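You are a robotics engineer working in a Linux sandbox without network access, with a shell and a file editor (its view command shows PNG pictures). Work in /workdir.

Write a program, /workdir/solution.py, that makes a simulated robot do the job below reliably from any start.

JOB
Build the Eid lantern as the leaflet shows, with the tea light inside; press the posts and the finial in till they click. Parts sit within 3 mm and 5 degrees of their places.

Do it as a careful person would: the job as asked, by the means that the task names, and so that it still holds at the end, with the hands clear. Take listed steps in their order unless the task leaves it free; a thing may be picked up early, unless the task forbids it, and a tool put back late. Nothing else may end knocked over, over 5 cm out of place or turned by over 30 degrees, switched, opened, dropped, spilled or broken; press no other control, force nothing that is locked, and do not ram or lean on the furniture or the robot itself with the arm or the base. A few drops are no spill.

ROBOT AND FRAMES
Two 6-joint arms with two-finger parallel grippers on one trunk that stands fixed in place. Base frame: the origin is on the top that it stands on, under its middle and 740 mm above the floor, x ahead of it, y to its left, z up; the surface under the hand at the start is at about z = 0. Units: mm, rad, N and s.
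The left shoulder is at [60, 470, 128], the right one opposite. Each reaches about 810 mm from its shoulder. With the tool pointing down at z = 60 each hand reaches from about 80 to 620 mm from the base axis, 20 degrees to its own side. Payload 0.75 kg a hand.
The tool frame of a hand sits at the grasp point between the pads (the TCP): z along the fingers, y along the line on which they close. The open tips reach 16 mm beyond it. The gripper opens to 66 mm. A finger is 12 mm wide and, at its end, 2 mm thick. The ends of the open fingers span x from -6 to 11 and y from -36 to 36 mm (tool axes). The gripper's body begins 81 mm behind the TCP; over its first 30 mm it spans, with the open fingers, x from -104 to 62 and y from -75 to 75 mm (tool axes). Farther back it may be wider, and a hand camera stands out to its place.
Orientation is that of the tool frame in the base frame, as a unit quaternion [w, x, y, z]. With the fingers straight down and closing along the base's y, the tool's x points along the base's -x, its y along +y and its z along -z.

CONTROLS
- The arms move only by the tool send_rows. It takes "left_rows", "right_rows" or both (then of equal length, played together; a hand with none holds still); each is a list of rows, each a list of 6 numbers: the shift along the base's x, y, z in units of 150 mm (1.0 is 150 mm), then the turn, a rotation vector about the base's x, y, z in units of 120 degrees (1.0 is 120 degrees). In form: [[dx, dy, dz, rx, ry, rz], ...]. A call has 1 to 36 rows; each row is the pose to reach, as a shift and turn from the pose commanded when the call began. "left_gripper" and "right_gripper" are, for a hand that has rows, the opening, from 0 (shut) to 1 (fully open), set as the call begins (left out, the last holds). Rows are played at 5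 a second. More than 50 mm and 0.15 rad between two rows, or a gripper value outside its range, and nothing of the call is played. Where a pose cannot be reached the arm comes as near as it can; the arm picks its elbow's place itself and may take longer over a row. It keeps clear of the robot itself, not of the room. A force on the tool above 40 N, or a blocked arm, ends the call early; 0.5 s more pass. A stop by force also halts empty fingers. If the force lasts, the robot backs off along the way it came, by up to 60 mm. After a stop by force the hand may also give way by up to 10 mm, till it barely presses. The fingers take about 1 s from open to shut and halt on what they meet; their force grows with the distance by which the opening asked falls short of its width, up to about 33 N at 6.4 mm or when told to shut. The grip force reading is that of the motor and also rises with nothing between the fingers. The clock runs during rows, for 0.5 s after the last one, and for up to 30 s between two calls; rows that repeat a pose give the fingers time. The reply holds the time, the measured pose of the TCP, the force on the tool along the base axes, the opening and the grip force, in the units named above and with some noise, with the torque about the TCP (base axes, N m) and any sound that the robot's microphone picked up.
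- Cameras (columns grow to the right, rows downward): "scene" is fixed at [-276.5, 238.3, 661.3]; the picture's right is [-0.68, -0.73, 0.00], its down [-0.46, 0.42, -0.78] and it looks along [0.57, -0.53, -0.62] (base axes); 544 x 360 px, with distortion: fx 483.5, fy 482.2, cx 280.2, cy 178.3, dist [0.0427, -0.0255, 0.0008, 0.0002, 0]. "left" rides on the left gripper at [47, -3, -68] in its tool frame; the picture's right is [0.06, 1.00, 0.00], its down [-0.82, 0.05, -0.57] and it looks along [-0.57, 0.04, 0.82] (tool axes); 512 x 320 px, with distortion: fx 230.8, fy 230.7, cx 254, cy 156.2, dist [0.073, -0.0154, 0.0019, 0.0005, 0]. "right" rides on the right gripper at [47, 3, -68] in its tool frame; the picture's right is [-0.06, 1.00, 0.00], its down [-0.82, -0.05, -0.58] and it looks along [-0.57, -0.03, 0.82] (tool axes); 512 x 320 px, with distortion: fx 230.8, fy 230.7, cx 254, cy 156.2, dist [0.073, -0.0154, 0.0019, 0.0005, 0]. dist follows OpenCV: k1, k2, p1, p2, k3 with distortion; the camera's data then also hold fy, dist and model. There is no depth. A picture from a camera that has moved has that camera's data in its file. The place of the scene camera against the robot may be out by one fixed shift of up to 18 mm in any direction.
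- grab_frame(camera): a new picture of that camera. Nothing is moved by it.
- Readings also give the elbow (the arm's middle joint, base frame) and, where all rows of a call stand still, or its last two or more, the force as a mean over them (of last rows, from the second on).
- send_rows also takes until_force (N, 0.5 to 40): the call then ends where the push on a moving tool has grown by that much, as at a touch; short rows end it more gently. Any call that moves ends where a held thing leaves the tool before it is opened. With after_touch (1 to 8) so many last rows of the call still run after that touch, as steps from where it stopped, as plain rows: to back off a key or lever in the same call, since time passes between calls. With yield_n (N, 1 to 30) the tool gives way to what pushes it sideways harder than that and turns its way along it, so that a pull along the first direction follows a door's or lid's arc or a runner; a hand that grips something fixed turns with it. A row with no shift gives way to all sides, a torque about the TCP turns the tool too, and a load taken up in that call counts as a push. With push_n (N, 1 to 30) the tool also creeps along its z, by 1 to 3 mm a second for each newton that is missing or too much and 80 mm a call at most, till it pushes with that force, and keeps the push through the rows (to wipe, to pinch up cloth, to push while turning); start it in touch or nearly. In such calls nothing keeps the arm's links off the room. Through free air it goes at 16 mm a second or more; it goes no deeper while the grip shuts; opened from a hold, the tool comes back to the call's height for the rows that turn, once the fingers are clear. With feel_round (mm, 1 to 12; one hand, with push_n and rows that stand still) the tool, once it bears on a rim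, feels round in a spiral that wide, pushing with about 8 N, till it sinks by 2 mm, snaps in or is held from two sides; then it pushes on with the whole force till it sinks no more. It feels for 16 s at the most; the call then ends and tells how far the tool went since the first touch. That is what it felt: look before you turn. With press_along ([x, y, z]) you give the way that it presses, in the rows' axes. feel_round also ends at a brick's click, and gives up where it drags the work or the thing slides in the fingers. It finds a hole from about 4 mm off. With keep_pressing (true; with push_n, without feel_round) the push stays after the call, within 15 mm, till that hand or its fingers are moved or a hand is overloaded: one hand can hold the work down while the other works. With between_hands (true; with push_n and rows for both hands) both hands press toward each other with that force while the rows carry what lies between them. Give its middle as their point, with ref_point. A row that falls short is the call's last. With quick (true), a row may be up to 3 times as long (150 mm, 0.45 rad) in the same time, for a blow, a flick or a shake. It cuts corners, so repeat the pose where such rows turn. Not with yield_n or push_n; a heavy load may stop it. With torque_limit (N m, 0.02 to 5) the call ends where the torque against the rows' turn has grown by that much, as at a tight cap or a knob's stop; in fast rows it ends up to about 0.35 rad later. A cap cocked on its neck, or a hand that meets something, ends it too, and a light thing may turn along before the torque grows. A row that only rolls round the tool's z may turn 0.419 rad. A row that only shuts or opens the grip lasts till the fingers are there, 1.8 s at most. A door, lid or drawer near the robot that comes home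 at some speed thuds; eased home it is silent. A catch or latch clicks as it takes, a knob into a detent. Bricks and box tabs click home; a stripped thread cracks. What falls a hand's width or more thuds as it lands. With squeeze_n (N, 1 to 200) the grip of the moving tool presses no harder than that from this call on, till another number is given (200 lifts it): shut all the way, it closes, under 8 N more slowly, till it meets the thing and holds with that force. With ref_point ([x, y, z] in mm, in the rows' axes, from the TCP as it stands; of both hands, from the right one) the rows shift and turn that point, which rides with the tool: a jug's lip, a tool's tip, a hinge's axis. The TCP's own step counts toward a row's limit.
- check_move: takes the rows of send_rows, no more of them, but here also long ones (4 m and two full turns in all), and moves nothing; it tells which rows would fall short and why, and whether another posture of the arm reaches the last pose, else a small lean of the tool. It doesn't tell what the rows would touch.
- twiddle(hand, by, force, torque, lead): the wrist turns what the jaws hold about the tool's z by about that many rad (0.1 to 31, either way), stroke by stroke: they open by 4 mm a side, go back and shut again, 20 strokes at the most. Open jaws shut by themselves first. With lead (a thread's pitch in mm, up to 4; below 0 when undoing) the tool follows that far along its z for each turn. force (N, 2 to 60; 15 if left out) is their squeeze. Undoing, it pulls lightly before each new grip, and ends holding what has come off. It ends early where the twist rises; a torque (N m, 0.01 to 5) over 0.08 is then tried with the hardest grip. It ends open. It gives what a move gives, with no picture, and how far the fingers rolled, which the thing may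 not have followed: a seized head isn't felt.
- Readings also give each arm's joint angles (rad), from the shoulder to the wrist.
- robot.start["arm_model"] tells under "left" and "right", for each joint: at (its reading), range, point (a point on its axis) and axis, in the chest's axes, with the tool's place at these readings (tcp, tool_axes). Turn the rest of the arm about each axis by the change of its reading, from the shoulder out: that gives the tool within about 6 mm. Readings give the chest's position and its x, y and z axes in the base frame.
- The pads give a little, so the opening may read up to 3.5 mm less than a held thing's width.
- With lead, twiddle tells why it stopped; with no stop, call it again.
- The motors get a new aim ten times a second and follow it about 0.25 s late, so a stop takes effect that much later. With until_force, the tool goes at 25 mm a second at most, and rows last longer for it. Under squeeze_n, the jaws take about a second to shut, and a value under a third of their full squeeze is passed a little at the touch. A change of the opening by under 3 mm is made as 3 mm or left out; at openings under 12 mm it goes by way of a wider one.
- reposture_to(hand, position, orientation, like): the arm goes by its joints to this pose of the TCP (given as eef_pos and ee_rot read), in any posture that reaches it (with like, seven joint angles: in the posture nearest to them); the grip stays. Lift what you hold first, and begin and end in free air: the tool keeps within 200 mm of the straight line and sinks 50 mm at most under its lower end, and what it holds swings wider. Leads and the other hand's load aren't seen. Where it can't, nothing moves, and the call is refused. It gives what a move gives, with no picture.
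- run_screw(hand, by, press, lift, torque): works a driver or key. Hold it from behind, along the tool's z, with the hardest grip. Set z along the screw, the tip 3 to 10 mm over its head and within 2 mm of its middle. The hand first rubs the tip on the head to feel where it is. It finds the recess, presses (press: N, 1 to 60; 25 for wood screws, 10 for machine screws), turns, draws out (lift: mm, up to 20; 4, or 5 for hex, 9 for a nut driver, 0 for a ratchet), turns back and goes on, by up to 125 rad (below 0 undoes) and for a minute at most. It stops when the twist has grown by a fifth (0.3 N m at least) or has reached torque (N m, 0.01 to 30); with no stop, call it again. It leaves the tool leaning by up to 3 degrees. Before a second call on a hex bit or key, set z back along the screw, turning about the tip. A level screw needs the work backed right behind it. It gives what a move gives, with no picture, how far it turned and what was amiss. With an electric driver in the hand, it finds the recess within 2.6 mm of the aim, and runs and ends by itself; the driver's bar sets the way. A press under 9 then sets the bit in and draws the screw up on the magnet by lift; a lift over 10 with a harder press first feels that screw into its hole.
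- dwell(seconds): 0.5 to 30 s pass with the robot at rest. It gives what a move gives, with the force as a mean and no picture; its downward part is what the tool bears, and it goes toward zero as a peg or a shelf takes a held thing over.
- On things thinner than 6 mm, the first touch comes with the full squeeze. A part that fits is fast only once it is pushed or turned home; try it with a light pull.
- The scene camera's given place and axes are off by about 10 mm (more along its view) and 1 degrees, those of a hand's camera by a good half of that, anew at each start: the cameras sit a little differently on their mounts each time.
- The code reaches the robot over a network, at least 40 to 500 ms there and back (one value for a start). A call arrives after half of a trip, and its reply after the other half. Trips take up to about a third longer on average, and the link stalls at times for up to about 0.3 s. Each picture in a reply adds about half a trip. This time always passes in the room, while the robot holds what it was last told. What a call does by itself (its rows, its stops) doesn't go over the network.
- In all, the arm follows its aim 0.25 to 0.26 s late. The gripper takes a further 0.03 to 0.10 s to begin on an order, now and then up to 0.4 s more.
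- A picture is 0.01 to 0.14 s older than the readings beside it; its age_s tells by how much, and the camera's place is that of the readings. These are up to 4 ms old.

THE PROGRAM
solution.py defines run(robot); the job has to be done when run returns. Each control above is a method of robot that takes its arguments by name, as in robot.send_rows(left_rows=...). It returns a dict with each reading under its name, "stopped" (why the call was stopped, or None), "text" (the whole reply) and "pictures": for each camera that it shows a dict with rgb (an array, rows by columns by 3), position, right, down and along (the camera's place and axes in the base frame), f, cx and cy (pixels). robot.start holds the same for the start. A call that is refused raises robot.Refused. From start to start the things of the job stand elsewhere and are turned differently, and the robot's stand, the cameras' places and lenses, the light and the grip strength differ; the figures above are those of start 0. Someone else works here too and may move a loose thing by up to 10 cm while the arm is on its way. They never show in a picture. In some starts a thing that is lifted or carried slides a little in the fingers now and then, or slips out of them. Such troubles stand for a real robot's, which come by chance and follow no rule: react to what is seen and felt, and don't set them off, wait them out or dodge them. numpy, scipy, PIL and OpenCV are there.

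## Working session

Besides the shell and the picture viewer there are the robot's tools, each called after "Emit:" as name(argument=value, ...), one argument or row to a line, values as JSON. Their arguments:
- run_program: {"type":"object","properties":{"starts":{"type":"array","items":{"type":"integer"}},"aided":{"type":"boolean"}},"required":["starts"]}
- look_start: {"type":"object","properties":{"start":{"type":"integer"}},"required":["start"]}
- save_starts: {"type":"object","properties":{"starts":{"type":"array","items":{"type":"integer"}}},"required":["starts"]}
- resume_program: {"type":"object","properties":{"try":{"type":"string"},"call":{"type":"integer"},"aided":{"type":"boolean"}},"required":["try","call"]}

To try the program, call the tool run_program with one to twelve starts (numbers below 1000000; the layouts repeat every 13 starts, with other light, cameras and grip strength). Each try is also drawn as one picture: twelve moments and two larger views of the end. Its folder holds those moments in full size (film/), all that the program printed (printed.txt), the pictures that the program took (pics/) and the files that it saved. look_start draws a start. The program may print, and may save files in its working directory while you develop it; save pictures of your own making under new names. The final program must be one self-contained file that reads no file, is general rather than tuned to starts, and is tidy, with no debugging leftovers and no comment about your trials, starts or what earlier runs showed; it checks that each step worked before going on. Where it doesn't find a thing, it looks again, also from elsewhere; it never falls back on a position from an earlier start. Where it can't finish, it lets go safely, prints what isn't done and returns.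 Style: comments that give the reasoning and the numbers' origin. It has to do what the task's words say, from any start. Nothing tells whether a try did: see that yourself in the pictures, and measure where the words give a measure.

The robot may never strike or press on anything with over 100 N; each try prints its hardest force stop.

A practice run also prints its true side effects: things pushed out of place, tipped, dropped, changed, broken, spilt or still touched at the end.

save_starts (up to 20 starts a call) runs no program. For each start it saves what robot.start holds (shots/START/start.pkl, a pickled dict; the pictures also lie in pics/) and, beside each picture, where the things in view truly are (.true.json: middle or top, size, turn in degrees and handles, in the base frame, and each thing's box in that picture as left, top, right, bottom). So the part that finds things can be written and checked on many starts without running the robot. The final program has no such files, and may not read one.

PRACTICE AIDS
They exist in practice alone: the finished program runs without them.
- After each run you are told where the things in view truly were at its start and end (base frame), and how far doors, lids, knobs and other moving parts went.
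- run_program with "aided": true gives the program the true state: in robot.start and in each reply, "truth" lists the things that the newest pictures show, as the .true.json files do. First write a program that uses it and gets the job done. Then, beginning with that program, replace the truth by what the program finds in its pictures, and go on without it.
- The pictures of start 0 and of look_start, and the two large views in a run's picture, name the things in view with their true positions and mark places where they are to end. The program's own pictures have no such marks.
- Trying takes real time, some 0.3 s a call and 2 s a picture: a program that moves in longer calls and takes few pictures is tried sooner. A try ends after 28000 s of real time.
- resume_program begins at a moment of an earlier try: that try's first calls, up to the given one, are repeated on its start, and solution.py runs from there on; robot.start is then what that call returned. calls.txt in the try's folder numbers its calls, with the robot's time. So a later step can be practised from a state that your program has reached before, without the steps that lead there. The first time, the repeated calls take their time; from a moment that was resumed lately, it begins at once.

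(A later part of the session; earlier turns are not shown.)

```bash
cd /workdir && cat src/e_world.py src/f_eyes.py
```

```text
# ---------------------------------------------------------------- where things are

class Thing:
    """A shape with its pose on what carries it: the table (None), another thing, or the arm."""

    def __init__(self, name, shape, slot):
        self.name, self.shape, self.slot = name, shape, slot
        self.pose, self.on = None, None

    def root(self):
        return self.on.root() if isinstance(self.on, Thing) else self


class World:
    """The things' poses and the arm's errors, with one covariance for all (an extended Kalman filter).

    Every picture so improves both, and most of all the place of a held part against its target."""

    def __init__(self, arm):
        self.arm, self.things = arm, []
        self.cov = np.diag(arm.ERROR_SPREAD ** 2)
        self.last_q = arm.q

    def add(self, name, shape):
        thing = Thing(name, shape, len(self.cov) + np.arange(6))
        self.cov = np.pad(self.cov, (0, 6))
        self.things.append(thing)
        return thing

    def put(self, thing, T, spread, on=None):
        """Start afresh with a thing."""
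        thing.pose, thing.on = T, on
        self.cov[thing.slot] = 0
        self.cov[:, thing.slot] = 0
        self.doubt(thing, spread)

    def doubt(self, thing, spread):
        """Let a thing have shifted and turned by so much: a held one in the tool's frame, any other in its own."""
        effect = np.eye(6)
        if thing.on is self.arm:
            effect[:3, 3:] = np.cross(np.eye(3), thing.pose[:3, 3]).T
        else:
            effect[:3, :3] = effect[3:, 3:] = thing.pose[:3, :3]
        self.cov[np.ix_(thing.slot, thing.slot)] += effect * np.square(spread) @ effect.T

    def where(self, thing):
        carrier = np.eye(4) if thing.on is None else self.arm.tool() if thing.on is self.arm else self.where(thing.on)
        return carrier @ thing.pose

    def known(self, thing):
        return thing.pose is not None and (thing.on in (None, self.arm) or self.known(thing.on))

    def fit(self, picture, wanted, reach=20.0):
        """Fit the wanted things to a picture, changing nothing yet."""
        arm = self.arm
        free = list(dict.fromkeys(list(wanted) + [t.root() for t in wanted]))
        shown = list(wanted) + [t for t in self.things if self.known(t) and t not in wanted]
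        slots = np.concatenate([np.arange(len(arm.errors))] + [t.slot for t in free])
        part = {t: slice(len(arm.errors) + 6 * k, len(arm.errors) + 6 * k + 6) for k, t in enumerate(free)}
        fingers = fingers_in(picture, arm.mount, picture.opening)

        def scene(x):
            to_camera = {arm: inv(arm.mount), None: inv(arm.camera(picture, arm.errors + x[:len(arm.errors)]))}

            def place(t):
                if t not in to_camera:
                    to_camera[t] = place(t.on) @ (moved(t.pose, x[part[t]]) if t in part else t.pose)
                return to_camera[t]
            return [(picture, t.shape, place(t), t in wanted) for t in shown] + fingers

        # What the error model leaves out grows with the way that the joints have come since the last fit.
        cov = self.cov.copy()
        way = np.linalg.norm(picture.q - self.last_q)
        seat = np.arange(len(arm.errors) - 6, len(arm.errors))
        cov[seat, seat] += np.repeat([0.4, 0.08 * DEG], 3) ** 2 * min(way + 0.02, 1.5)
        fit = Fit(scene, cov[np.ix_(slots, slots)], reach=reach)
        fit.picture, fit.slots, fit.before = picture, slots, cov
        fit.shares = {t: fit.found[i] for i, t in enumerate(wanted)}
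        fit.counts = {t: fit.count[i] for i, t in enumerate(wanted)}
        fit.shows = lambda t: fit.counts[t] >= 12 and fit.shares[t] > t.shape.least_share
        return fit

    def keep(self, fit):
        """Take a fit over. What was not in it follows as far as its errors go together with those that were."""
        inner = fit.before[np.ix_(fit.slots, fit.slots)]
        gain = np.linalg.solve(inner, fit.before[fit.slots]).T
        change = gain @ fit.x
        cov = fit.before - gain @ (inner - fit.cov) @ gain.T
        self.cov, self.last_q = (cov + cov.T) / 2, fit.picture.q
        self.arm.errors = self.arm.errors + change[:len(self.arm.errors)]
        for thing in self.things:
            if thing.pose is not None:
                thing.pose = moved(thing.pose, change[thing.slot])


class Plan:
    """The table from above, put together from pictures: colour maps at any height on a 2.5 mm grid."""

    CELL = 2.5

    def __init__(self, arm, pictures, low, high, held=None):
        self.low = np.array(low, float)
        self.xy = np.stack(np.meshgrid(*[np.arange(a, b, self.CELL) for a, b in zip(low, high)]), -1)
        self.views, self._maps = [], {}
        for picture in pictures:
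            free = np.ones(picture.rgb.shape[:2], np.float32)
            in_view = [item[1:3] for item in fingers_in(picture, arm.mount, picture.opening)]
            for shape, T in in_view + ([(held.shape, inv(arm.mount) @ held.pose)] if held else []):
                for _, corners in shape.solids:
                    ends = apply(T, corners)
                    lines = np.vstack([np.linspace(a, ends, 12).reshape(-1, 3) for a in ends])
                    outline = picture.project(lines[lines[:, 2] > 6]).clip(-2000, 2000)
                    cv2.fillConvexPoly(free, cv2.convexHull(outline.astype(np.int32)), 0)
            self.views.append((picture, inv(arm.camera(picture)), cv2.erode(free, np.ones((7, 7)))))

    def colour(self, colour, z):
        """The mean likeness to a colour at height z, and where any picture shows that level."""
        if (colour, z) not in self._maps:
            total = weight = 0
            for picture, to_camera, free in self.views:
                points = apply(to_camera, np.dstack([self.xy, np.full(self.xy.shape[:2], z)]))
                pixels = picture.project(points)
                # Steep views count most, since tall things hide least in them.
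                steep = (inv(to_camera)[2, 3] - z) / np.linalg.norm(points, axis=2)
                shows = picture.sample(pixels, free) * picture.inside(pixels, 1) * (points[..., 2] > 20) * steep ** 6
                total, weight = total + shows * picture.sample(pixels, picture.map(colour)), weight + shows
            self._maps[colour, z] = (total / np.maximum(weight, 1e-6)).astype(np.float32), weight > 0.01
        return self._maps[colour, z]

    def sweep(self, shape, floor=0.0, allowed=True, most=3):
        """The best places for a shape by its colour patches, as (score up to 1, pose), the best first."""
        reach = max(np.abs(points[:, :2]).max() for _, points, _ in shape.patches) * 1.45
        half = int(reach / self.CELL) + 1
        yaws = np.linspace(0, shape.repeats, int(shape.repeats * min(reach, 130) / 8) + 1, endpoint=False)
        best, best_yaw = np.full(self.xy.shape[:2], -9.0), np.zeros(self.xy.shape[:2])
        for yaw in yaws:
            score = 0
            for colour, points, weight in shape.patches:
                like, seen = self.colour(colour, points[0, 2] + floor)
                cells = np.round(apply(turn(Z * yaw), points)[:, :2] / self.CELL).astype(int) + half
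                kernel = np.zeros((2 * half + 1,) * 2, np.float32)
                np.add.at(kernel, (cells[:, 1], cells[:, 0]), weight / len(cells))
                # What no picture shows neither speaks for a place nor against it.
                score = score + cv2.filter2D(np.where(seen, like, np.float32(0.3)), -1, kernel)
            best_yaw, best = np.where(score > best, yaw, best_yaw), np.maximum(best, score)
        best = np.where(allowed, best / sum(max(weight, 0) for _, _, weight in shape.patches), -9)
        places = []
        for _ in range(most):
            cell = np.unravel_index(best.argmax(), best.shape)
            places.append((best[cell], flat(*self.xy[cell], best_yaw[cell], floor) @ shape.rest))
            best[np.linalg.norm(self.xy - self.xy[cell], axis=2) < 30] = -9
        return places


# ---------------------------------------------------------------- finding things and getting about

def spread(shifts, degrees):
    return np.r_[shifts, np.array(degrees) * DEG]


def raised(T, height):
    return shift(z=height) @ T


def backed(T, height):
    """Raised within the plane between the fingers, so that a rolled hand passes what lies between them."""
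    up = Z - T[2, 1] * T[:3, 1]
    return shift(*up * height / up[2]) @ T


class Bench:
    """The right arm at the table: what it knows of the things, how it finds them, and how it gets about."""

    AREA = ((20, -680), (640, 200))
    # (x, y, z, heading, lean): together these show the whole area from above.
    VIEWS = [(300, -400, 280, 0, -20), (150, -220, 280, 0, -20), (270, -220, 280, 0, -20),
             (380, -220, 270, 0, -15), (290, -100, 260, 60, -10)]
    MORE_VIEWS = [(220, -330, 290, 90, -15), (330, -300, 280, -90, -15), (300, -540, 270, 0, -15),
                  (200, -60, 260, 90, -5), (400, -120, 240, 30, 0)]
    TRUNK_RADIUS = 45
    ON_TABLE = spread([15, 15, 0.05], [0.01, 0.01, 6])

    def __init__(self, robot):
        self.robot, self.arm = robot, Arm(robot, "right")
        self.world = world = World(self.arm)
        self.base, self.rack = world.add("base", BASE), world.add("rack", RACK)
        self.posts = [world.add("post", POST) for _ in RACK_POSTS]
        self.panels = [world.add("panel", PANELS["green"]) for _ in RACK_PANELS]
        self.tea_light, self.roof = world.add("tea light", TEA_LIGHT), world.add("roof", ROOF)
        self.finial, self.board = world.add("finial", FINIAL), world.add("board", BOARD)
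        # How far off a sweep may leave each of them. The small ones may be on the board or half on it.
        self.sweep_spread = {self.base: self.ON_TABLE, self.rack: self.ON_TABLE, self.board: self.ON_TABLE,
                             self.tea_light: spread([4, 4, 5], [1.5, 1.5, 0.01]),
                             self.roof: spread([5, 5, 5], [5, 5, 5]), self.finial: spread([4, 5, 4], [1, 15, 12])}
        self.leaflet, self.base_yaw, self.held, self.homes, self.seats = np.zeros((0, 3)), 0.0, None, {}, {}
        # The robot's own trunk, and this arm's column on its foot plate.
        column = [circle(75, z) for z in range(0, 200, 20)] + [circle(r, 20, 48) for r in (80, 100)]
        self.body = np.vstack([np.vstack(column) + self.arm.shoulder * (1, 1, 0)]
                              + [circle(self.TRUNK_RADIUS, z) for z in range(0, 200, 20)])

    # ---- finding

    def survey(self):
        arm, world = self.arm, self.world
        other = Arm(self.robot, "left")
        other.follow(other.arc_to(other.joints_for(shift(300, 420, 250) @ aimed(0))), 66)
        pictures = []
        for view in self.VIEWS:
            arm.follow(arm.arc_to(arm.joints_for(self.view_pose(*view))), 66, free=bool(pictures))
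            if not pictures:
                arm.wake()
            pictures.append(arm.look())
        arm.gains = table_gains([picture.rgb for picture in pictures])
        for picture in pictures:
            picture.rgb *= arm.gains.astype(np.float32)
        arm.mount, share = find_mount(pictures[1:3], arm.nominal_mount)
        if share < 0.5:
            raise Trouble("the hand's camera does not show the fingers")
        # Till the base has taught the arm's errors, pictures do not fit together, so each is swept alone.
        if not any(self.find(self.base, [pictures[k]]) for k in (2, 3, 1, 0, 4)):
            self.search(self.base)
        for picture in sorted(pictures, key=lambda p: np.linalg.norm(p.q - world.last_q))[1:]:
            self.study(picture, self.base)
        self.find_leaflet(pictures)
        for post, T in zip(self.posts, RACK_POSTS):
            world.put(post, T, spread([0.3, 0.3, 0.1], [0.3, 0.3, 1]), self.rack)
        for panel, T in zip(self.panels, RACK_PANELS):
            world.put(panel, T, spread([0.5, 0.5, 0.1], [2, 0.1, 0.5]), self.rack)
        for thing in (self.rack, self.roof, self.tea_light, self.finial):
            if not self.find(thing, pictures):
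                self.search(thing)
        self.find(self.board, pictures)
        self.read_colours(pictures)

    @staticmethod
    def view_pose(x, y, z, heading, lean):
        return shift(x, y, z) @ aimed(heading * DEG, lean * DEG)

    def find_leaflet(self, pictures):
        """The leaflet is the only wide white thing. It leans back by 20 degrees from its foot, 265 mm high."""
        plan = Plan(self.arm, pictures, (380, -620), (720, 200))
        white = cv2.blur((plan.colour("white", 0)[0] > 0.15).astype(np.float32), (20, 20)) > 0.45
        foot = np.array([plan.xy[row, line.argmax()] for row, line in enumerate(white) if line.sum() > 20])
        if len(foot) > 20:
            # Its straight foot is taken from the middle of the rows, where nothing stands before it.
            slope = np.median((foot[20:, 0] - foot[:-20, 0]) / (foot[20:, 1] - foot[:-20, 1]))
            x = np.median(foot[:, 0] - slope * foot[:, 1])
            ends = foot[np.abs(x + slope * foot[:, 1] - foot[:, 0]) < 20, 1]
            self.leaflet = np.array([(x + slope * y + 0.364 * z, y, z) for z in range(0, 280, 20)
                                     for y in np.arange(ends.min() - 30, ends.max() + 40, 20)]).reshape(-1, 3)

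    def read_colours(self, pictures):
        """The two panels whose faces show the most purple against green are the purple ones."""
        face = np.array([(x, 0, z) for x in np.linspace(-33, 33, 12) for z in np.linspace(25, 92, 12)])
        purple = np.zeros(len(self.panels))
        for k, panel in enumerate(self.panels):
            seen = []
            for picture in pictures:
                to_camera = inv(self.arm.camera(picture))
                points = apply(to_camera @ self.world.where(panel), face)
                pixels = picture.project(points)
                shows = picture.inside(pixels) & (points[:, 2] > 20)
                for other in self.panels[:k] + self.panels[k + 1:]:
                    back = inv(to_camera @ self.world.where(other))
                    shows &= ~other.shape.hides(back[:3, 3], apply(back, points), 3)
                seen.append([picture.sample(pixels[None], picture.map(c))[0] @ shows for c in ("purple", "green")])
            amounts = np.sum(seen, 0)
            purple[k] = (amounts[0] + 1) / (amounts.sum() + 2)
        for rank, k in enumerate(np.argsort(-purple)):
            colour = "purple" if rank < 2 else "green"
            self.panels[k].name, self.panels[k].shape = colour + " panel", PANELS[colour]

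    def find(self, thing, pictures, on_top=False):
        """Sweep the pictures for a loose thing's colours, and try the best places by its edges.
        It is sought on the table and the board, or with `on_top` on the rack, the base and the like."""
        world, thing.pose, thing.on = self.world, None, None
        plan = Plan(self.arm, pictures, *self.AREA, self.held)
        allowed = np.linalg.norm(plan.xy, axis=2) > self.TRUNK_RADIUS + 10
        if len(self.leaflet):
            foot = self.leaflet[self.leaflet[:, 2] == 0]
            allowed &= plan.xy[..., 0] < np.interp(plan.xy[..., 1], foot[:, 1], foot[:, 0], np.inf, np.inf)
        for other in (self.base, self.rack) + (() if thing is self.board else (self.roof, self.tea_light)):
            if other.on is None and world.known(other) and not on_top:
                own = (plan.xy - other.pose[:2, 3]) @ other.pose[:2, :2]
                allowed &= (np.abs(own) > other.shape.corners[:, :2].max(0) + 3).any(2)
        floor = BASE_TOP if on_top else 0 if self.sweep_spread[thing] is self.ON_TABLE else BOARD_TOP / 2
        # Under its roof, the base is found by way of that.
        mark, on_thing = (self.roof, self.roof.pose) if self.roof.on is thing else (thing, np.eye(4))
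        for score, T in plan.sweep(mark.shape, floor + on_thing[2, 3], allowed):
            if score < 0.1:
                break
            T = T @ inv(on_thing)
            if thing is self.base:
                # Of the square's four turns, the one nearest to the last keeps what is built on it in place.
                T = T @ turn(Z * 90 * DEG * np.round(wrap(self.base_yaw - yaw_of(T)) / (90 * DEG)))
            world.put(thing, T, self.sweep_spread[thing])
            fits = [world.fit(picture, self.with_load(thing), 10) for picture in pictures]
            fits = sorted((f for f in fits if f.shows(mark)), key=lambda f: -f.shares[mark] * f.counts[mark])
            if fits:
                world.keep(fits[0])
                for fit in fits[1:3]:
                    self.study(fit.picture, thing)
                return True
        thing.pose = None
        return False

    def search(self, thing):
        """Look for a loose thing from high up: first over and round where it was, then from all the other views."""
        if thing not in self.sweep_spread:
            raise Gone(f"the {thing.name} has fallen, and the hand can take it only standing")
        views = self.VIEWS + self.MORE_VIEWS
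        if thing.pose is not None:
            x, y = self.world.where(thing)[:2, 3]
            heading = np.arctan2(y - self.arm.shoulder[1], x - self.arm.shoulder[0]) / DEG
            views = sorted(views, key=lambda v: np.hypot(v[0] + 30 - x, v[1] - y))
            views[2:2] = [(x + dx, y + dy, 250, heading, -10) for dx, dy, _ in circle(120, 0, 6)]
        if self.base.pose is not None:
            self.base_yaw = yaw_of(self.base.pose)
        self.rise(240 - self.arm.tool()[2, 3])
        thing.pose, thing.on = None, None
        pictures = []
        for view in views:
            try:
                self.travel(self.reachable(self.view_pose(*view)), None if self.held else 66)
            except Trouble:
                continue
            pictures.append(self.arm.look())
            if self.find(thing, pictures[-2:]):
                return
        small = self.sweep_spread[thing] is not self.ON_TABLE
        if not (small and any(self.find(thing, [picture], True) for picture in pictures)):
            raise Gone(f"the {thing.name} is nowhere to be seen")

    def with_load(self, *things):
        """These things with all that stands on them or that they stand on."""
        return [t for t in self.world.things if t.root() in [thing.root() for thing in things]]

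    def study(self, picture, *needed):
        """Learn from a picture about the needed things. Returns those of them that it does not show;
        one that is hidden counts as shown by two things that stand on it."""
        wanted = self.with_load(*needed)
        while wanted:
            fit = self.world.fit(picture, wanted)
            wrong = [t for t in wanted if fit.counts[t] >= 12 and not fit.shows(t)]
            if not wrong:
                self.world.keep(fit)
                shown = [t for t in wanted if fit.shows(t)]
                return [t for t in needed if t not in shown and sum(s.on is t for s in shown) < 2]
            wanted.remove(min(wrong, key=fit.shares.get))
        return list(needed)

    # ---- getting about

    def obstacles(self, ignore=()):
        things = [t for t in self.world.things if self.world.known(t) and t is not self.held and t not in ignore]
        return np.vstack([self.leaflet, self.body] + [apply(self.world.where(t), t.shape.cloud()) for t in things])

    def clearance(self, T, obstacles, opening=None, load=True):
        """The room between the obstacles and the hand at T, with its fingers and what it holds."""
        opening = self.arm.opening if opening is None else opening
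        parts = [(HAND, np.eye(4))] + [(finger, shift(y=side * opening / 2)) for side, finger in FINGERS]
        if self.held and load:
            parts.append((self.held.shape, self.held.pose))
        near = apply(inv(T), obstacles[np.linalg.norm(obstacles - T[:3, 3], axis=1) < 300])
        if apply(T, HAND.corners)[:, 2].min() < BOARD_TOP + 4:
            return -99
        return min(shape.distance(apply(inv(U), near)) for shape, U in parts)

    def reachable(self, T):
        """T, leant away from the shoulder as little as the arm needs, about the foot of what it holds."""
        pivot = (T @ self.held.pose if self.held else T)[:3, 3]
        axis = unit(np.cross(pivot - self.arm.shoulder, Z))
        for lean in np.arange(0, 46, 3) * DEG:
            leant = shift(*pivot) @ turn(axis * lean) @ shift(*-pivot) @ T
            if self.arm.joints_for(raised(leant, 5)) is not None:
                return leant
        return T

    def rise(self, height):
        """Straight up by so much, or by as much of it as the arm can."""
        for h in np.arange(height, 0, -10):
            path = self.arm.line_to(self.reachable(raised(self.arm.tool(), h)))
            if path:
                self.arm.follow(path)
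                return

    def route(self, T, level, speed):
        """The joints along a way to T: straight up to a height, over in an arc, and straight down."""
        arm = self.arm
        up, down = (self.reachable(raised(U, level - U[2, 3])) if level > U[2, 3] + 10 else None
                    for U in (arm.tool(), T))
        path = [arm.q] if up is None else arm.line_to(up, speed * 0.7)
        over = None if path is None else arm.joints_for(T if down is None else down, path[-1])
        if over is None:
            return None
        last = [] if down is None else arm.line_to(T, speed * 0.7, over)
        return None if last is None else path[up is None:] + arm.arc_to(over, speed, path[-1]) + last

    def travel(self, T, opening=None):
        """Go to T by the lowest route that passes 15 mm clear of everything, or as clear as its ends are."""
        arm = self.arm
        obstacles, here = self.obstacles(), arm.tool()
        width = max(arm.opening, opening or 0)
        room = min([15] + [self.clearance(U, obstacles, width) - 2.5 for U in (here, T)])
        for level in np.arange(min(here[2, 3], T[2, 3]), 380, 25):
            path = self.route(T, level, 10)
            if path and all(self.clearance(arm.tool(q), obstacles, width) > room for q in path):
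                if not arm.follow(self.route(T, level, 45), opening):
                    raise Trouble(f"the arm was stopped on its way ({arm.stopped})")
                return
        raise Trouble(f"there is no free way to {T[:3, 3].round()}")

    def best(self, poses, opening, obstacles, room=4, headroom=25, suits=None):
        """Which of some tool poses is the most upright and least twisted one that has room, can be
        reached, also from above, and `suits` what is to follow; None if there is none."""
        costs = {}
        for k, T in enumerate(poses):
            q = self.arm.joints_for(T)
            if q is not None and self.arm.joints_for(raised(T, headroom)) is not None:
                costs[k] = 3 * (np.pi - tilt_of(T)) + 0.25 * abs(q[3]) + 0.25 * abs(q[5]) + 2 * (abs(q[4]) < 0.5)
        for k in sorted(costs, key=costs.get):
            if all(self.clearance(raised(poses[k], h), obstacles, opening, False) > room for h in (0, 20, 40, 60)):
                if suits is None or suits(k):
                    return k
        return None
```

```bash
cd /workdir && sed -n 1,290p src/g_job.py
```

```text
# ---------------------------------------------------------------- grips and seats

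class Grip:
    """How a part is taken: its width between the pads, their opening on the way to it, and a function
    that lists the tool's poses for the part's pose. Grips are deep, since a part may slide down.
    `views` says how far aside of those poses, and how far above, the camera sees best how the part sits."""

    def __init__(self, width, opening, poses, views=((0, 45), (0, 85))):
        self.width, self.opening, self.poses, self.views = width, opening, poses, views


class Seat:
    """A part's pose on another thing, the turns about its z that are as good, and the height above it
    at which a near miss leaves the part."""

    def __init__(self, on, T, turns, rim):
        self.on, self.pose, self.turns, self.rim = on, T, turns, rim


def pinch(point, heading, lean=0.0):
    """The tool's pose with its fingertips at a point."""
    return shift(*point) @ aimed(heading, lean * DEG) @ shift(*-FINGERTIP)


def post_poses(T):
    return [T @ pinch((0, 0, POST_LENGTH - 25), heading, lean) for heading in QUARTERS for lean in range(0, 25, 4)]


def panel_poses(T):
    """It leans in its slot, and the fingers will set it upright. The camera has to see past its near
    edge; the more the hand must lean for reach, the nearer to that edge it grips."""
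    T = flat(*T[:2, 3], yaw_of(T), T[2, 3])
    return [T @ turn(Z * a) @ pinch((max(22 - 0.7 * lean, 10) - PANEL_WIDTH / 2, 0, PANEL_HEIGHT - 20), 0, lean)
            for a in HALVES for lean in range(0, 45, 4)]


def tea_light_poses(T, headings=ALL_ROUND, leans=(0,), height=RING_HEIGHT):
    """As low on its wall as the ring will let the fingertips go."""
    return [pinch(T[:3, 3] + (height + abs(lean) / 10) * Z, heading, lean) @ shift(x=1.5)
            for heading in headings for lean in leans]


def roof_poses(T):
    return [T @ pinch((0, 0, COLLAR_TOP - 16), heading, lean) for heading in QUARTERS for lean in (0, 8, 16, 24)]


def finial_poses(T, leans=(32,), ways=(np.pi,), rolls=(0, 14, -14)):
    """High on the barrel, with the tips 5 mm past its axis. It has to be stood up by a quarter turn, so
    the hand leans a third of that toward the peg, and will lean the rest the other way over the roof."""
    x, y, z = apply(T, (0, 0, 12))
    along = flat(x, y, np.arctan2(T[1, 2], T[0, 2]), z)
    return [along @ turn(X * roll * DEG) @ pinch((0, 0, 0), way, lean) @ shift(z=5)
            for way in ways for lean in leans for roll in rolls]


def crescent_poses(T, yaw):
    """For the standing finial: on the crescent's solid foot, with the pads in the plane that it is to take."""
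    return [pinch(apply(T, (0, 0, 20)), yaw + a, lean) for a in HALVES for lean in range(0, 45, 4)]


POST_GRIP = Grip(16, 36, post_poses)
TEA_LIGHT_GRIP = Grip(38, 62, tea_light_poses)
# A panel's height shows only from the side, and so do the posts under the roof.
PANEL_GRIP = Grip(2, 20, panel_poses, [(aside, 45) for aside in (-70, 70, -45, 45)])
ROOF_GRIP = Grip(28, 50, roof_poses, [(aside, 45) for aside in (125, -125, 90, -90)])
FINIAL_GRIP = Grip(18, 27, finial_poses)
# For fetching them out of a tight spot, any grip will do.
TEA_LIGHT_ANYHOW = Grip(38, 56, lambda T: tea_light_poses(T, leans=(0, 12, -12, 24, -24, 36)))
FINIAL_ANYHOW = Grip(18, 27, lambda T: finial_poses(T, range(-39, 40, 13), HALVES, range(-28, 29, 14)))


def squared(T, flats):
    """A thing's pose in the tool frame once the pads have shut on it: its axis lies between them,
    and with `flats` a pair of its faces lies against them."""
    axis = T[:3, 2]
    T = shift(*FINGERTIP) @ turn(np.cross(axis, unit(axis * (1, 0, 1)))) @ shift(*-FINGERTIP) @ T
    if flats:
        T = T @ turn(Z * wrap(np.arctan2(T[1, 1], T[1, 0]), 90 * DEG))
    return shift(y=-T[1, 3]) @ T


# ---------------------------------------------------------------- taking parts and putting them down

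class Handling(Bench):
    JOSTLED = spread([1.5, 1.5, 0], [0, 0, 0.8])
    # The pads keep a part in their plane to a few tenths; within it, it may sit anyhow.
    IN_GRIP = spread([1, 0.2, 1], [0.35, 1.5, 0.35])
    CREEP = spread([0.3, 0.05, 0.5], [0.05, 0.3, 0.05])
    SLID = spread([1.5, 0.15, 2.5], [0.3, 4, 0.3])
    SLID_IF_ROUND = spread([1.5, 0.3, 2.5], [1, 4, 2])
    DROPPED = spread([1.5, 1.5, 3], [3, 3, 3])
    FAST = spread([0.1] * 3, [0.1, 0.1, 0.3])
    earlier_clicks = 0

    def see(self, *things):
        """Learn from a new picture. Returns those of the things that it does not show."""
        picture = self.arm.look()
        if self.held:
            self.follow_slide(picture)
        missing = self.study(picture, *things)
        if not missing:
            return []
        for root in {thing.root() for thing in missing} - {self.held}:
            self.world.doubt(root, self.sweep_spread.get(root, self.DROPPED) * 0.6)
        return self.study(picture, *things)

    def follow_slide(self, picture):
        """The held part may have slid down in the fingers. Its long edges would hide that from a plain
        fit, so lower places are tried, and one is taken if its edges fit clearly better there."""
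        part, world = self.held, self.world
        world.doubt(part, self.CREEP)
        best, cov, fit = part.pose, world.cov.copy(), world.fit(picture, [part])
        quality, count, kept = fit.quality[0] + 0.03, fit.counts[part], part.pose
        flats = part in self.posts + self.panels
        for drop in (1, 5, 9, 13):
            T = shift(*-drop * self.arm.tool()[2, :3]) @ squared(kept, flats)
            world.put(part, T, self.SLID if flats else self.SLID_IF_ROUND, self.arm)
            fit = world.fit(picture, [part])
            if fit.quality[0] > quality and fit.counts[part] > 0.6 * count and fit.shows(part):
                best, quality = moved(part.pose, fit.x[-6:]), fit.quality[0]
        part.pose, world.cov = best, cov
        if best is not kept:
            world.doubt(part, self.IN_GRIP)

    def jostled(self, thing):
        """A thing may have slid a little since it was last seen, and panels may lean the other way."""
        self.world.doubt(thing, self.JOSTLED)
        for panel in self.panels:
            if panel.on is thing is self.rack:
                self.world.doubt(panel, spread([0.3, 0.5, 0], [2, 0, 0.3]))

    def over(self, seat, height, a=0.0):
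        return self.world.where(seat.on) @ seat.pose @ flat(0, 0, a, height)

    def way_to(self, part, grip, T, seat=None, ignore=(), coming=(), room=4):
        """Which of a grip's poses is best for a part at T; None if there is none. The hand is to reach the
        seat with it, and to be 12 mm clear of obstacles yet to come, as pressing drags the base that far."""
        obstacles, poses = self.obstacles([part, *ignore]), grip.poses(T)

        def suits(k):
            ends = [self.over(seat, seat.rim, a) @ inv(T) @ poses[k] for a in seat.turns] if seat else []
            return (all(self.best([poses[k]], grip.opening, cloud, 12) is not None for cloud in coming)
                    and (not seat or self.best(ends, grip.width, obstacles, 6, 30) is not None))
        # What it lies on is no obstacle, as the grips are made to stay just clear of that.
        under = (np.linalg.norm(obstacles[:, :2] - T[:2, 3], axis=1) < 6) & (obstacles[:, 2] < T[2, 3] + 5)
        standing = obstacles[obstacles[:, 2] > obstacles[under, 2].max(initial=0) + 1]
        return self.best(poses, grip.opening, standing, room, suits=suits)

    def take(self, part, grip, seat=None, ignore=()):
        """Shut the fingers on a part, with a look from 60 and from 20 mm above."""
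        arm, world, root = self.arm, self.world, part.root()
        # The roof hides what it is on; any other part is looked for together with that.
        under = part if part is self.roof else part.on or part
        for _ in range(4):
            # Where room is scarce, less will do; last of all a fingertip may graze an edge.
            ways = (self.way_to(part, grip, world.where(part), seat, ignore, room=room) for room in (4, 1.5, -1))
            k = next((k for k in ways if k is not None), None)
            if k is None:
                raise Trouble(f"the hand finds no way to take the {part.name}")

            def above(height):
                return self.reachable(backed(grip.poses(world.where(part))[k], height))
            self.travel(above(60), grip.opening)
            self.jostled(root)
            for height in (20, 7):
                missing, idle = self.see(under, part), arm.force[2]
                if missing or not arm.straight(above(height)):
                    break
            if under in missing:
                self.search(root)
                continue
            if root is not self.base:
                self.homes[part] = Seat(part.on, part.pose, HALVES, RACK_DEPTH)
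            if missing:
                raise Lost(f"the {part.name} is not where it was")
            if arm.force[2] > idle + 7 or not arm.funnel(FINGERTIP, apply(above(0), FINGERTIP), 3.5):
                arm.relax()
            arm.grip(0)
            # The pads give, so the opening reads up to 3.5 mm short; on nothing they read 0.
            if max(grip.width - 4.5, 0.4) < arm.opening < grip.width + 2:
                T = squared(inv(arm.tool()) @ world.where(part), part in self.posts + self.panels)
                world.put(part, T, self.IN_GRIP, arm)
                self.held = part
                return
            arm.grip(grip.opening)
        raise Trouble(f"the {part.name} could not be gripped")

    def pick(self, part, grip, seat=None, ignore=()):
        """Take a part and lift it till it is clear of everything."""
        self.take(part, grip, seat, ignore)
        T = self.world.where(part)
        around = apply(inv(T), self.obstacles())
        lift = next(h for h in range(22, 400, 10) if part.shape.distance(around - h * T[2, :3]) > 6)
        self.arm.straight(self.reachable(raised(self.arm.tool(), lift)), 10, free=False)

    def let_go(self, T, on, opening, play):
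        """Open and rise. The part is then thought to be at T on what carries it, give or take `play`."""
        if self.arm.opening < opening - 3:
            self.arm.relax()
            self.arm.grip(opening)
        self.world.put(self.held, T, play, on)
        self.held = None
        self.rise(45)
        self.jostled(self.base)

    def lay(self, T):
        """Lower the held part onto the table or the board, at T, and let go."""
        arm, part = self.arm, self.held
        self.travel(raised(T @ inv(part.pose), 25))
        self.see(part)
        arm.straight(raised(T @ inv(part.pose), 8), 10)
        arm.funnel(part.pose[:3, 3], T[:3, 3] - 3 * Z)
        self.let_go(T, None, arm.opening + 11, self.sweep_spread[part] * (1, 1, 0.1, 1, 1, 1))

    def put_back(self):
        """Return the held part to where it was taken from."""
        part, home = self.held, self.homes[self.held]
        if home.on is None:
            self.lay(home.pose)
        else:
            self.enter(home, 20, 2, 3)
            self.let_go(home.pose, home.on, self.arm.opening + 15, self.DROPPED / 2)

    def on_board(self, spot, margin):
        if not self.world.known(self.board):
            return False
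        return (np.abs(apply(inv(self.board.pose), (*spot, 0))[:2]) < BOARD.corners[:, :2].max(0) - margin).all()

    def free_spot(self, grip, ignore, coming):
        """The nearest pose in which to lay the held part so that there will be ample room to take it by `grip`."""
        arm, part, obstacles = self.arm, self.held, self.obstacles()
        here, radius = self.world.where(part)[:2, 3], np.abs(part.shape.corners).max() + 15
        standing = obstacles[obstacles[:, 2] > BOARD_TOP + 1]
        # If it sits rolled in the fingers, it is laid down a little rolled, to keep the hand off the table.
        rests = [part.shape.rest @ turn(Z * roll * DEG) for roll in (0, 10, -10, 20, -20, 30, -30)]
        rest = next((T for T in rests if self.clearance(T @ inv(part.pose), obstacles[:0]) > 0), rests[0])
        spots = [np.array([x, y]) for x in range(130, 520, 25) for y in range(-600, -80, 25)]
        spots = [spot for spot in spots if 220 < np.linalg.norm(arm.shoulder[:2] - spot) < 490]
        for room, spot in itertools.product((12, 5), sorted(spots, key=lambda p: np.linalg.norm(p - here))):
            # It has to be the bare table, or the bare board well within its edges.
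            near = obstacles[np.linalg.norm(obstacles[:, :2] - spot, axis=1) < radius, 2]
            if len(near) and not (near.max() < BOARD_TOP + 1 and self.on_board(spot, radius - 10)):
                continue
            inward = np.arctan2(*(arm.shoulder[:2] - spot)[::-1])
            lies = [flat(*spot, inward + a, near.max(initial=0)) @ rest for a in ALL_ROUND[::2]]

            def suits(k):
                return self.way_to(part, grip, lies[k], None, ignore, coming, room) is not None
            # A round part suits in all its turns or in none.
            if part.shape.repeats or suits(0):
                k = self.best([T @ inv(part.pose) for T in lies], grip.opening, standing, suits=suits)
                if k is not None:
                    return lies[k]
        raise Trouble(f"there is no free spot for the {part.name}")

    def hover(self, seat, a, looks):
        """Bring the held part over its seat by way of some (sideways, height) looks. Returns what they miss."""
        for n, (y, height) in enumerate(looks):
            T = self.over(seat, seat.rim + height, a) @ inv(self.held.pose)
            if y:
                views = [T @ shift(abs(y) / 4, y * share) for share in (1, 0.8, 0.6)]
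                self.travel(next((U for U in views if self.arm.joints_for(U) is not None), self.reachable(views[0])))
            elif n:
                self.arm.straight(T, 10)
            else:
                self.travel(T)
            if not n:
                self.jostled(seat.on.root())
            missing = self.see(seat.on, self.held)
            if missing:
                return missing
        if y:
            self.travel(self.over(seat, seat.rim + 25, a) @ inv(self.held.pose))
            self.arm.straight(self.over(seat, seat.rim + 10, a) @ inv(self.held.pose), 10)
        return []

    def enter(self, seat, opening, goal, newtons, looks=((0, 22), (0, 9)), ignore=()):
        """Lower the held part to `goal` mm above its seat and press with so many newtons; with none, it has
        to get there freely. It is in once a picture shows it clearly below the rim, or the fingertips down
        on the rim; else it is tried again, also a little aside. Returns the turn that was used."""
        arm, world, part = self.arm, self.world, self.held
        low = part.shape.corners[:, 2].min()
        for aside in (0, 0, 0.5, -0.5, 0, 1, -1):
            ends = [self.over(seat, seat.rim, a) @ inv(part.pose) for a in seat.turns]
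            k = self.best(ends, opening, self.obstacles(ignore), 2.5)
            if k is None:
                raise Trouble(f"the hand finds no way to bring the {part.name} to its place")
            missing = self.hover(seat, seat.turns[k], looks)
```

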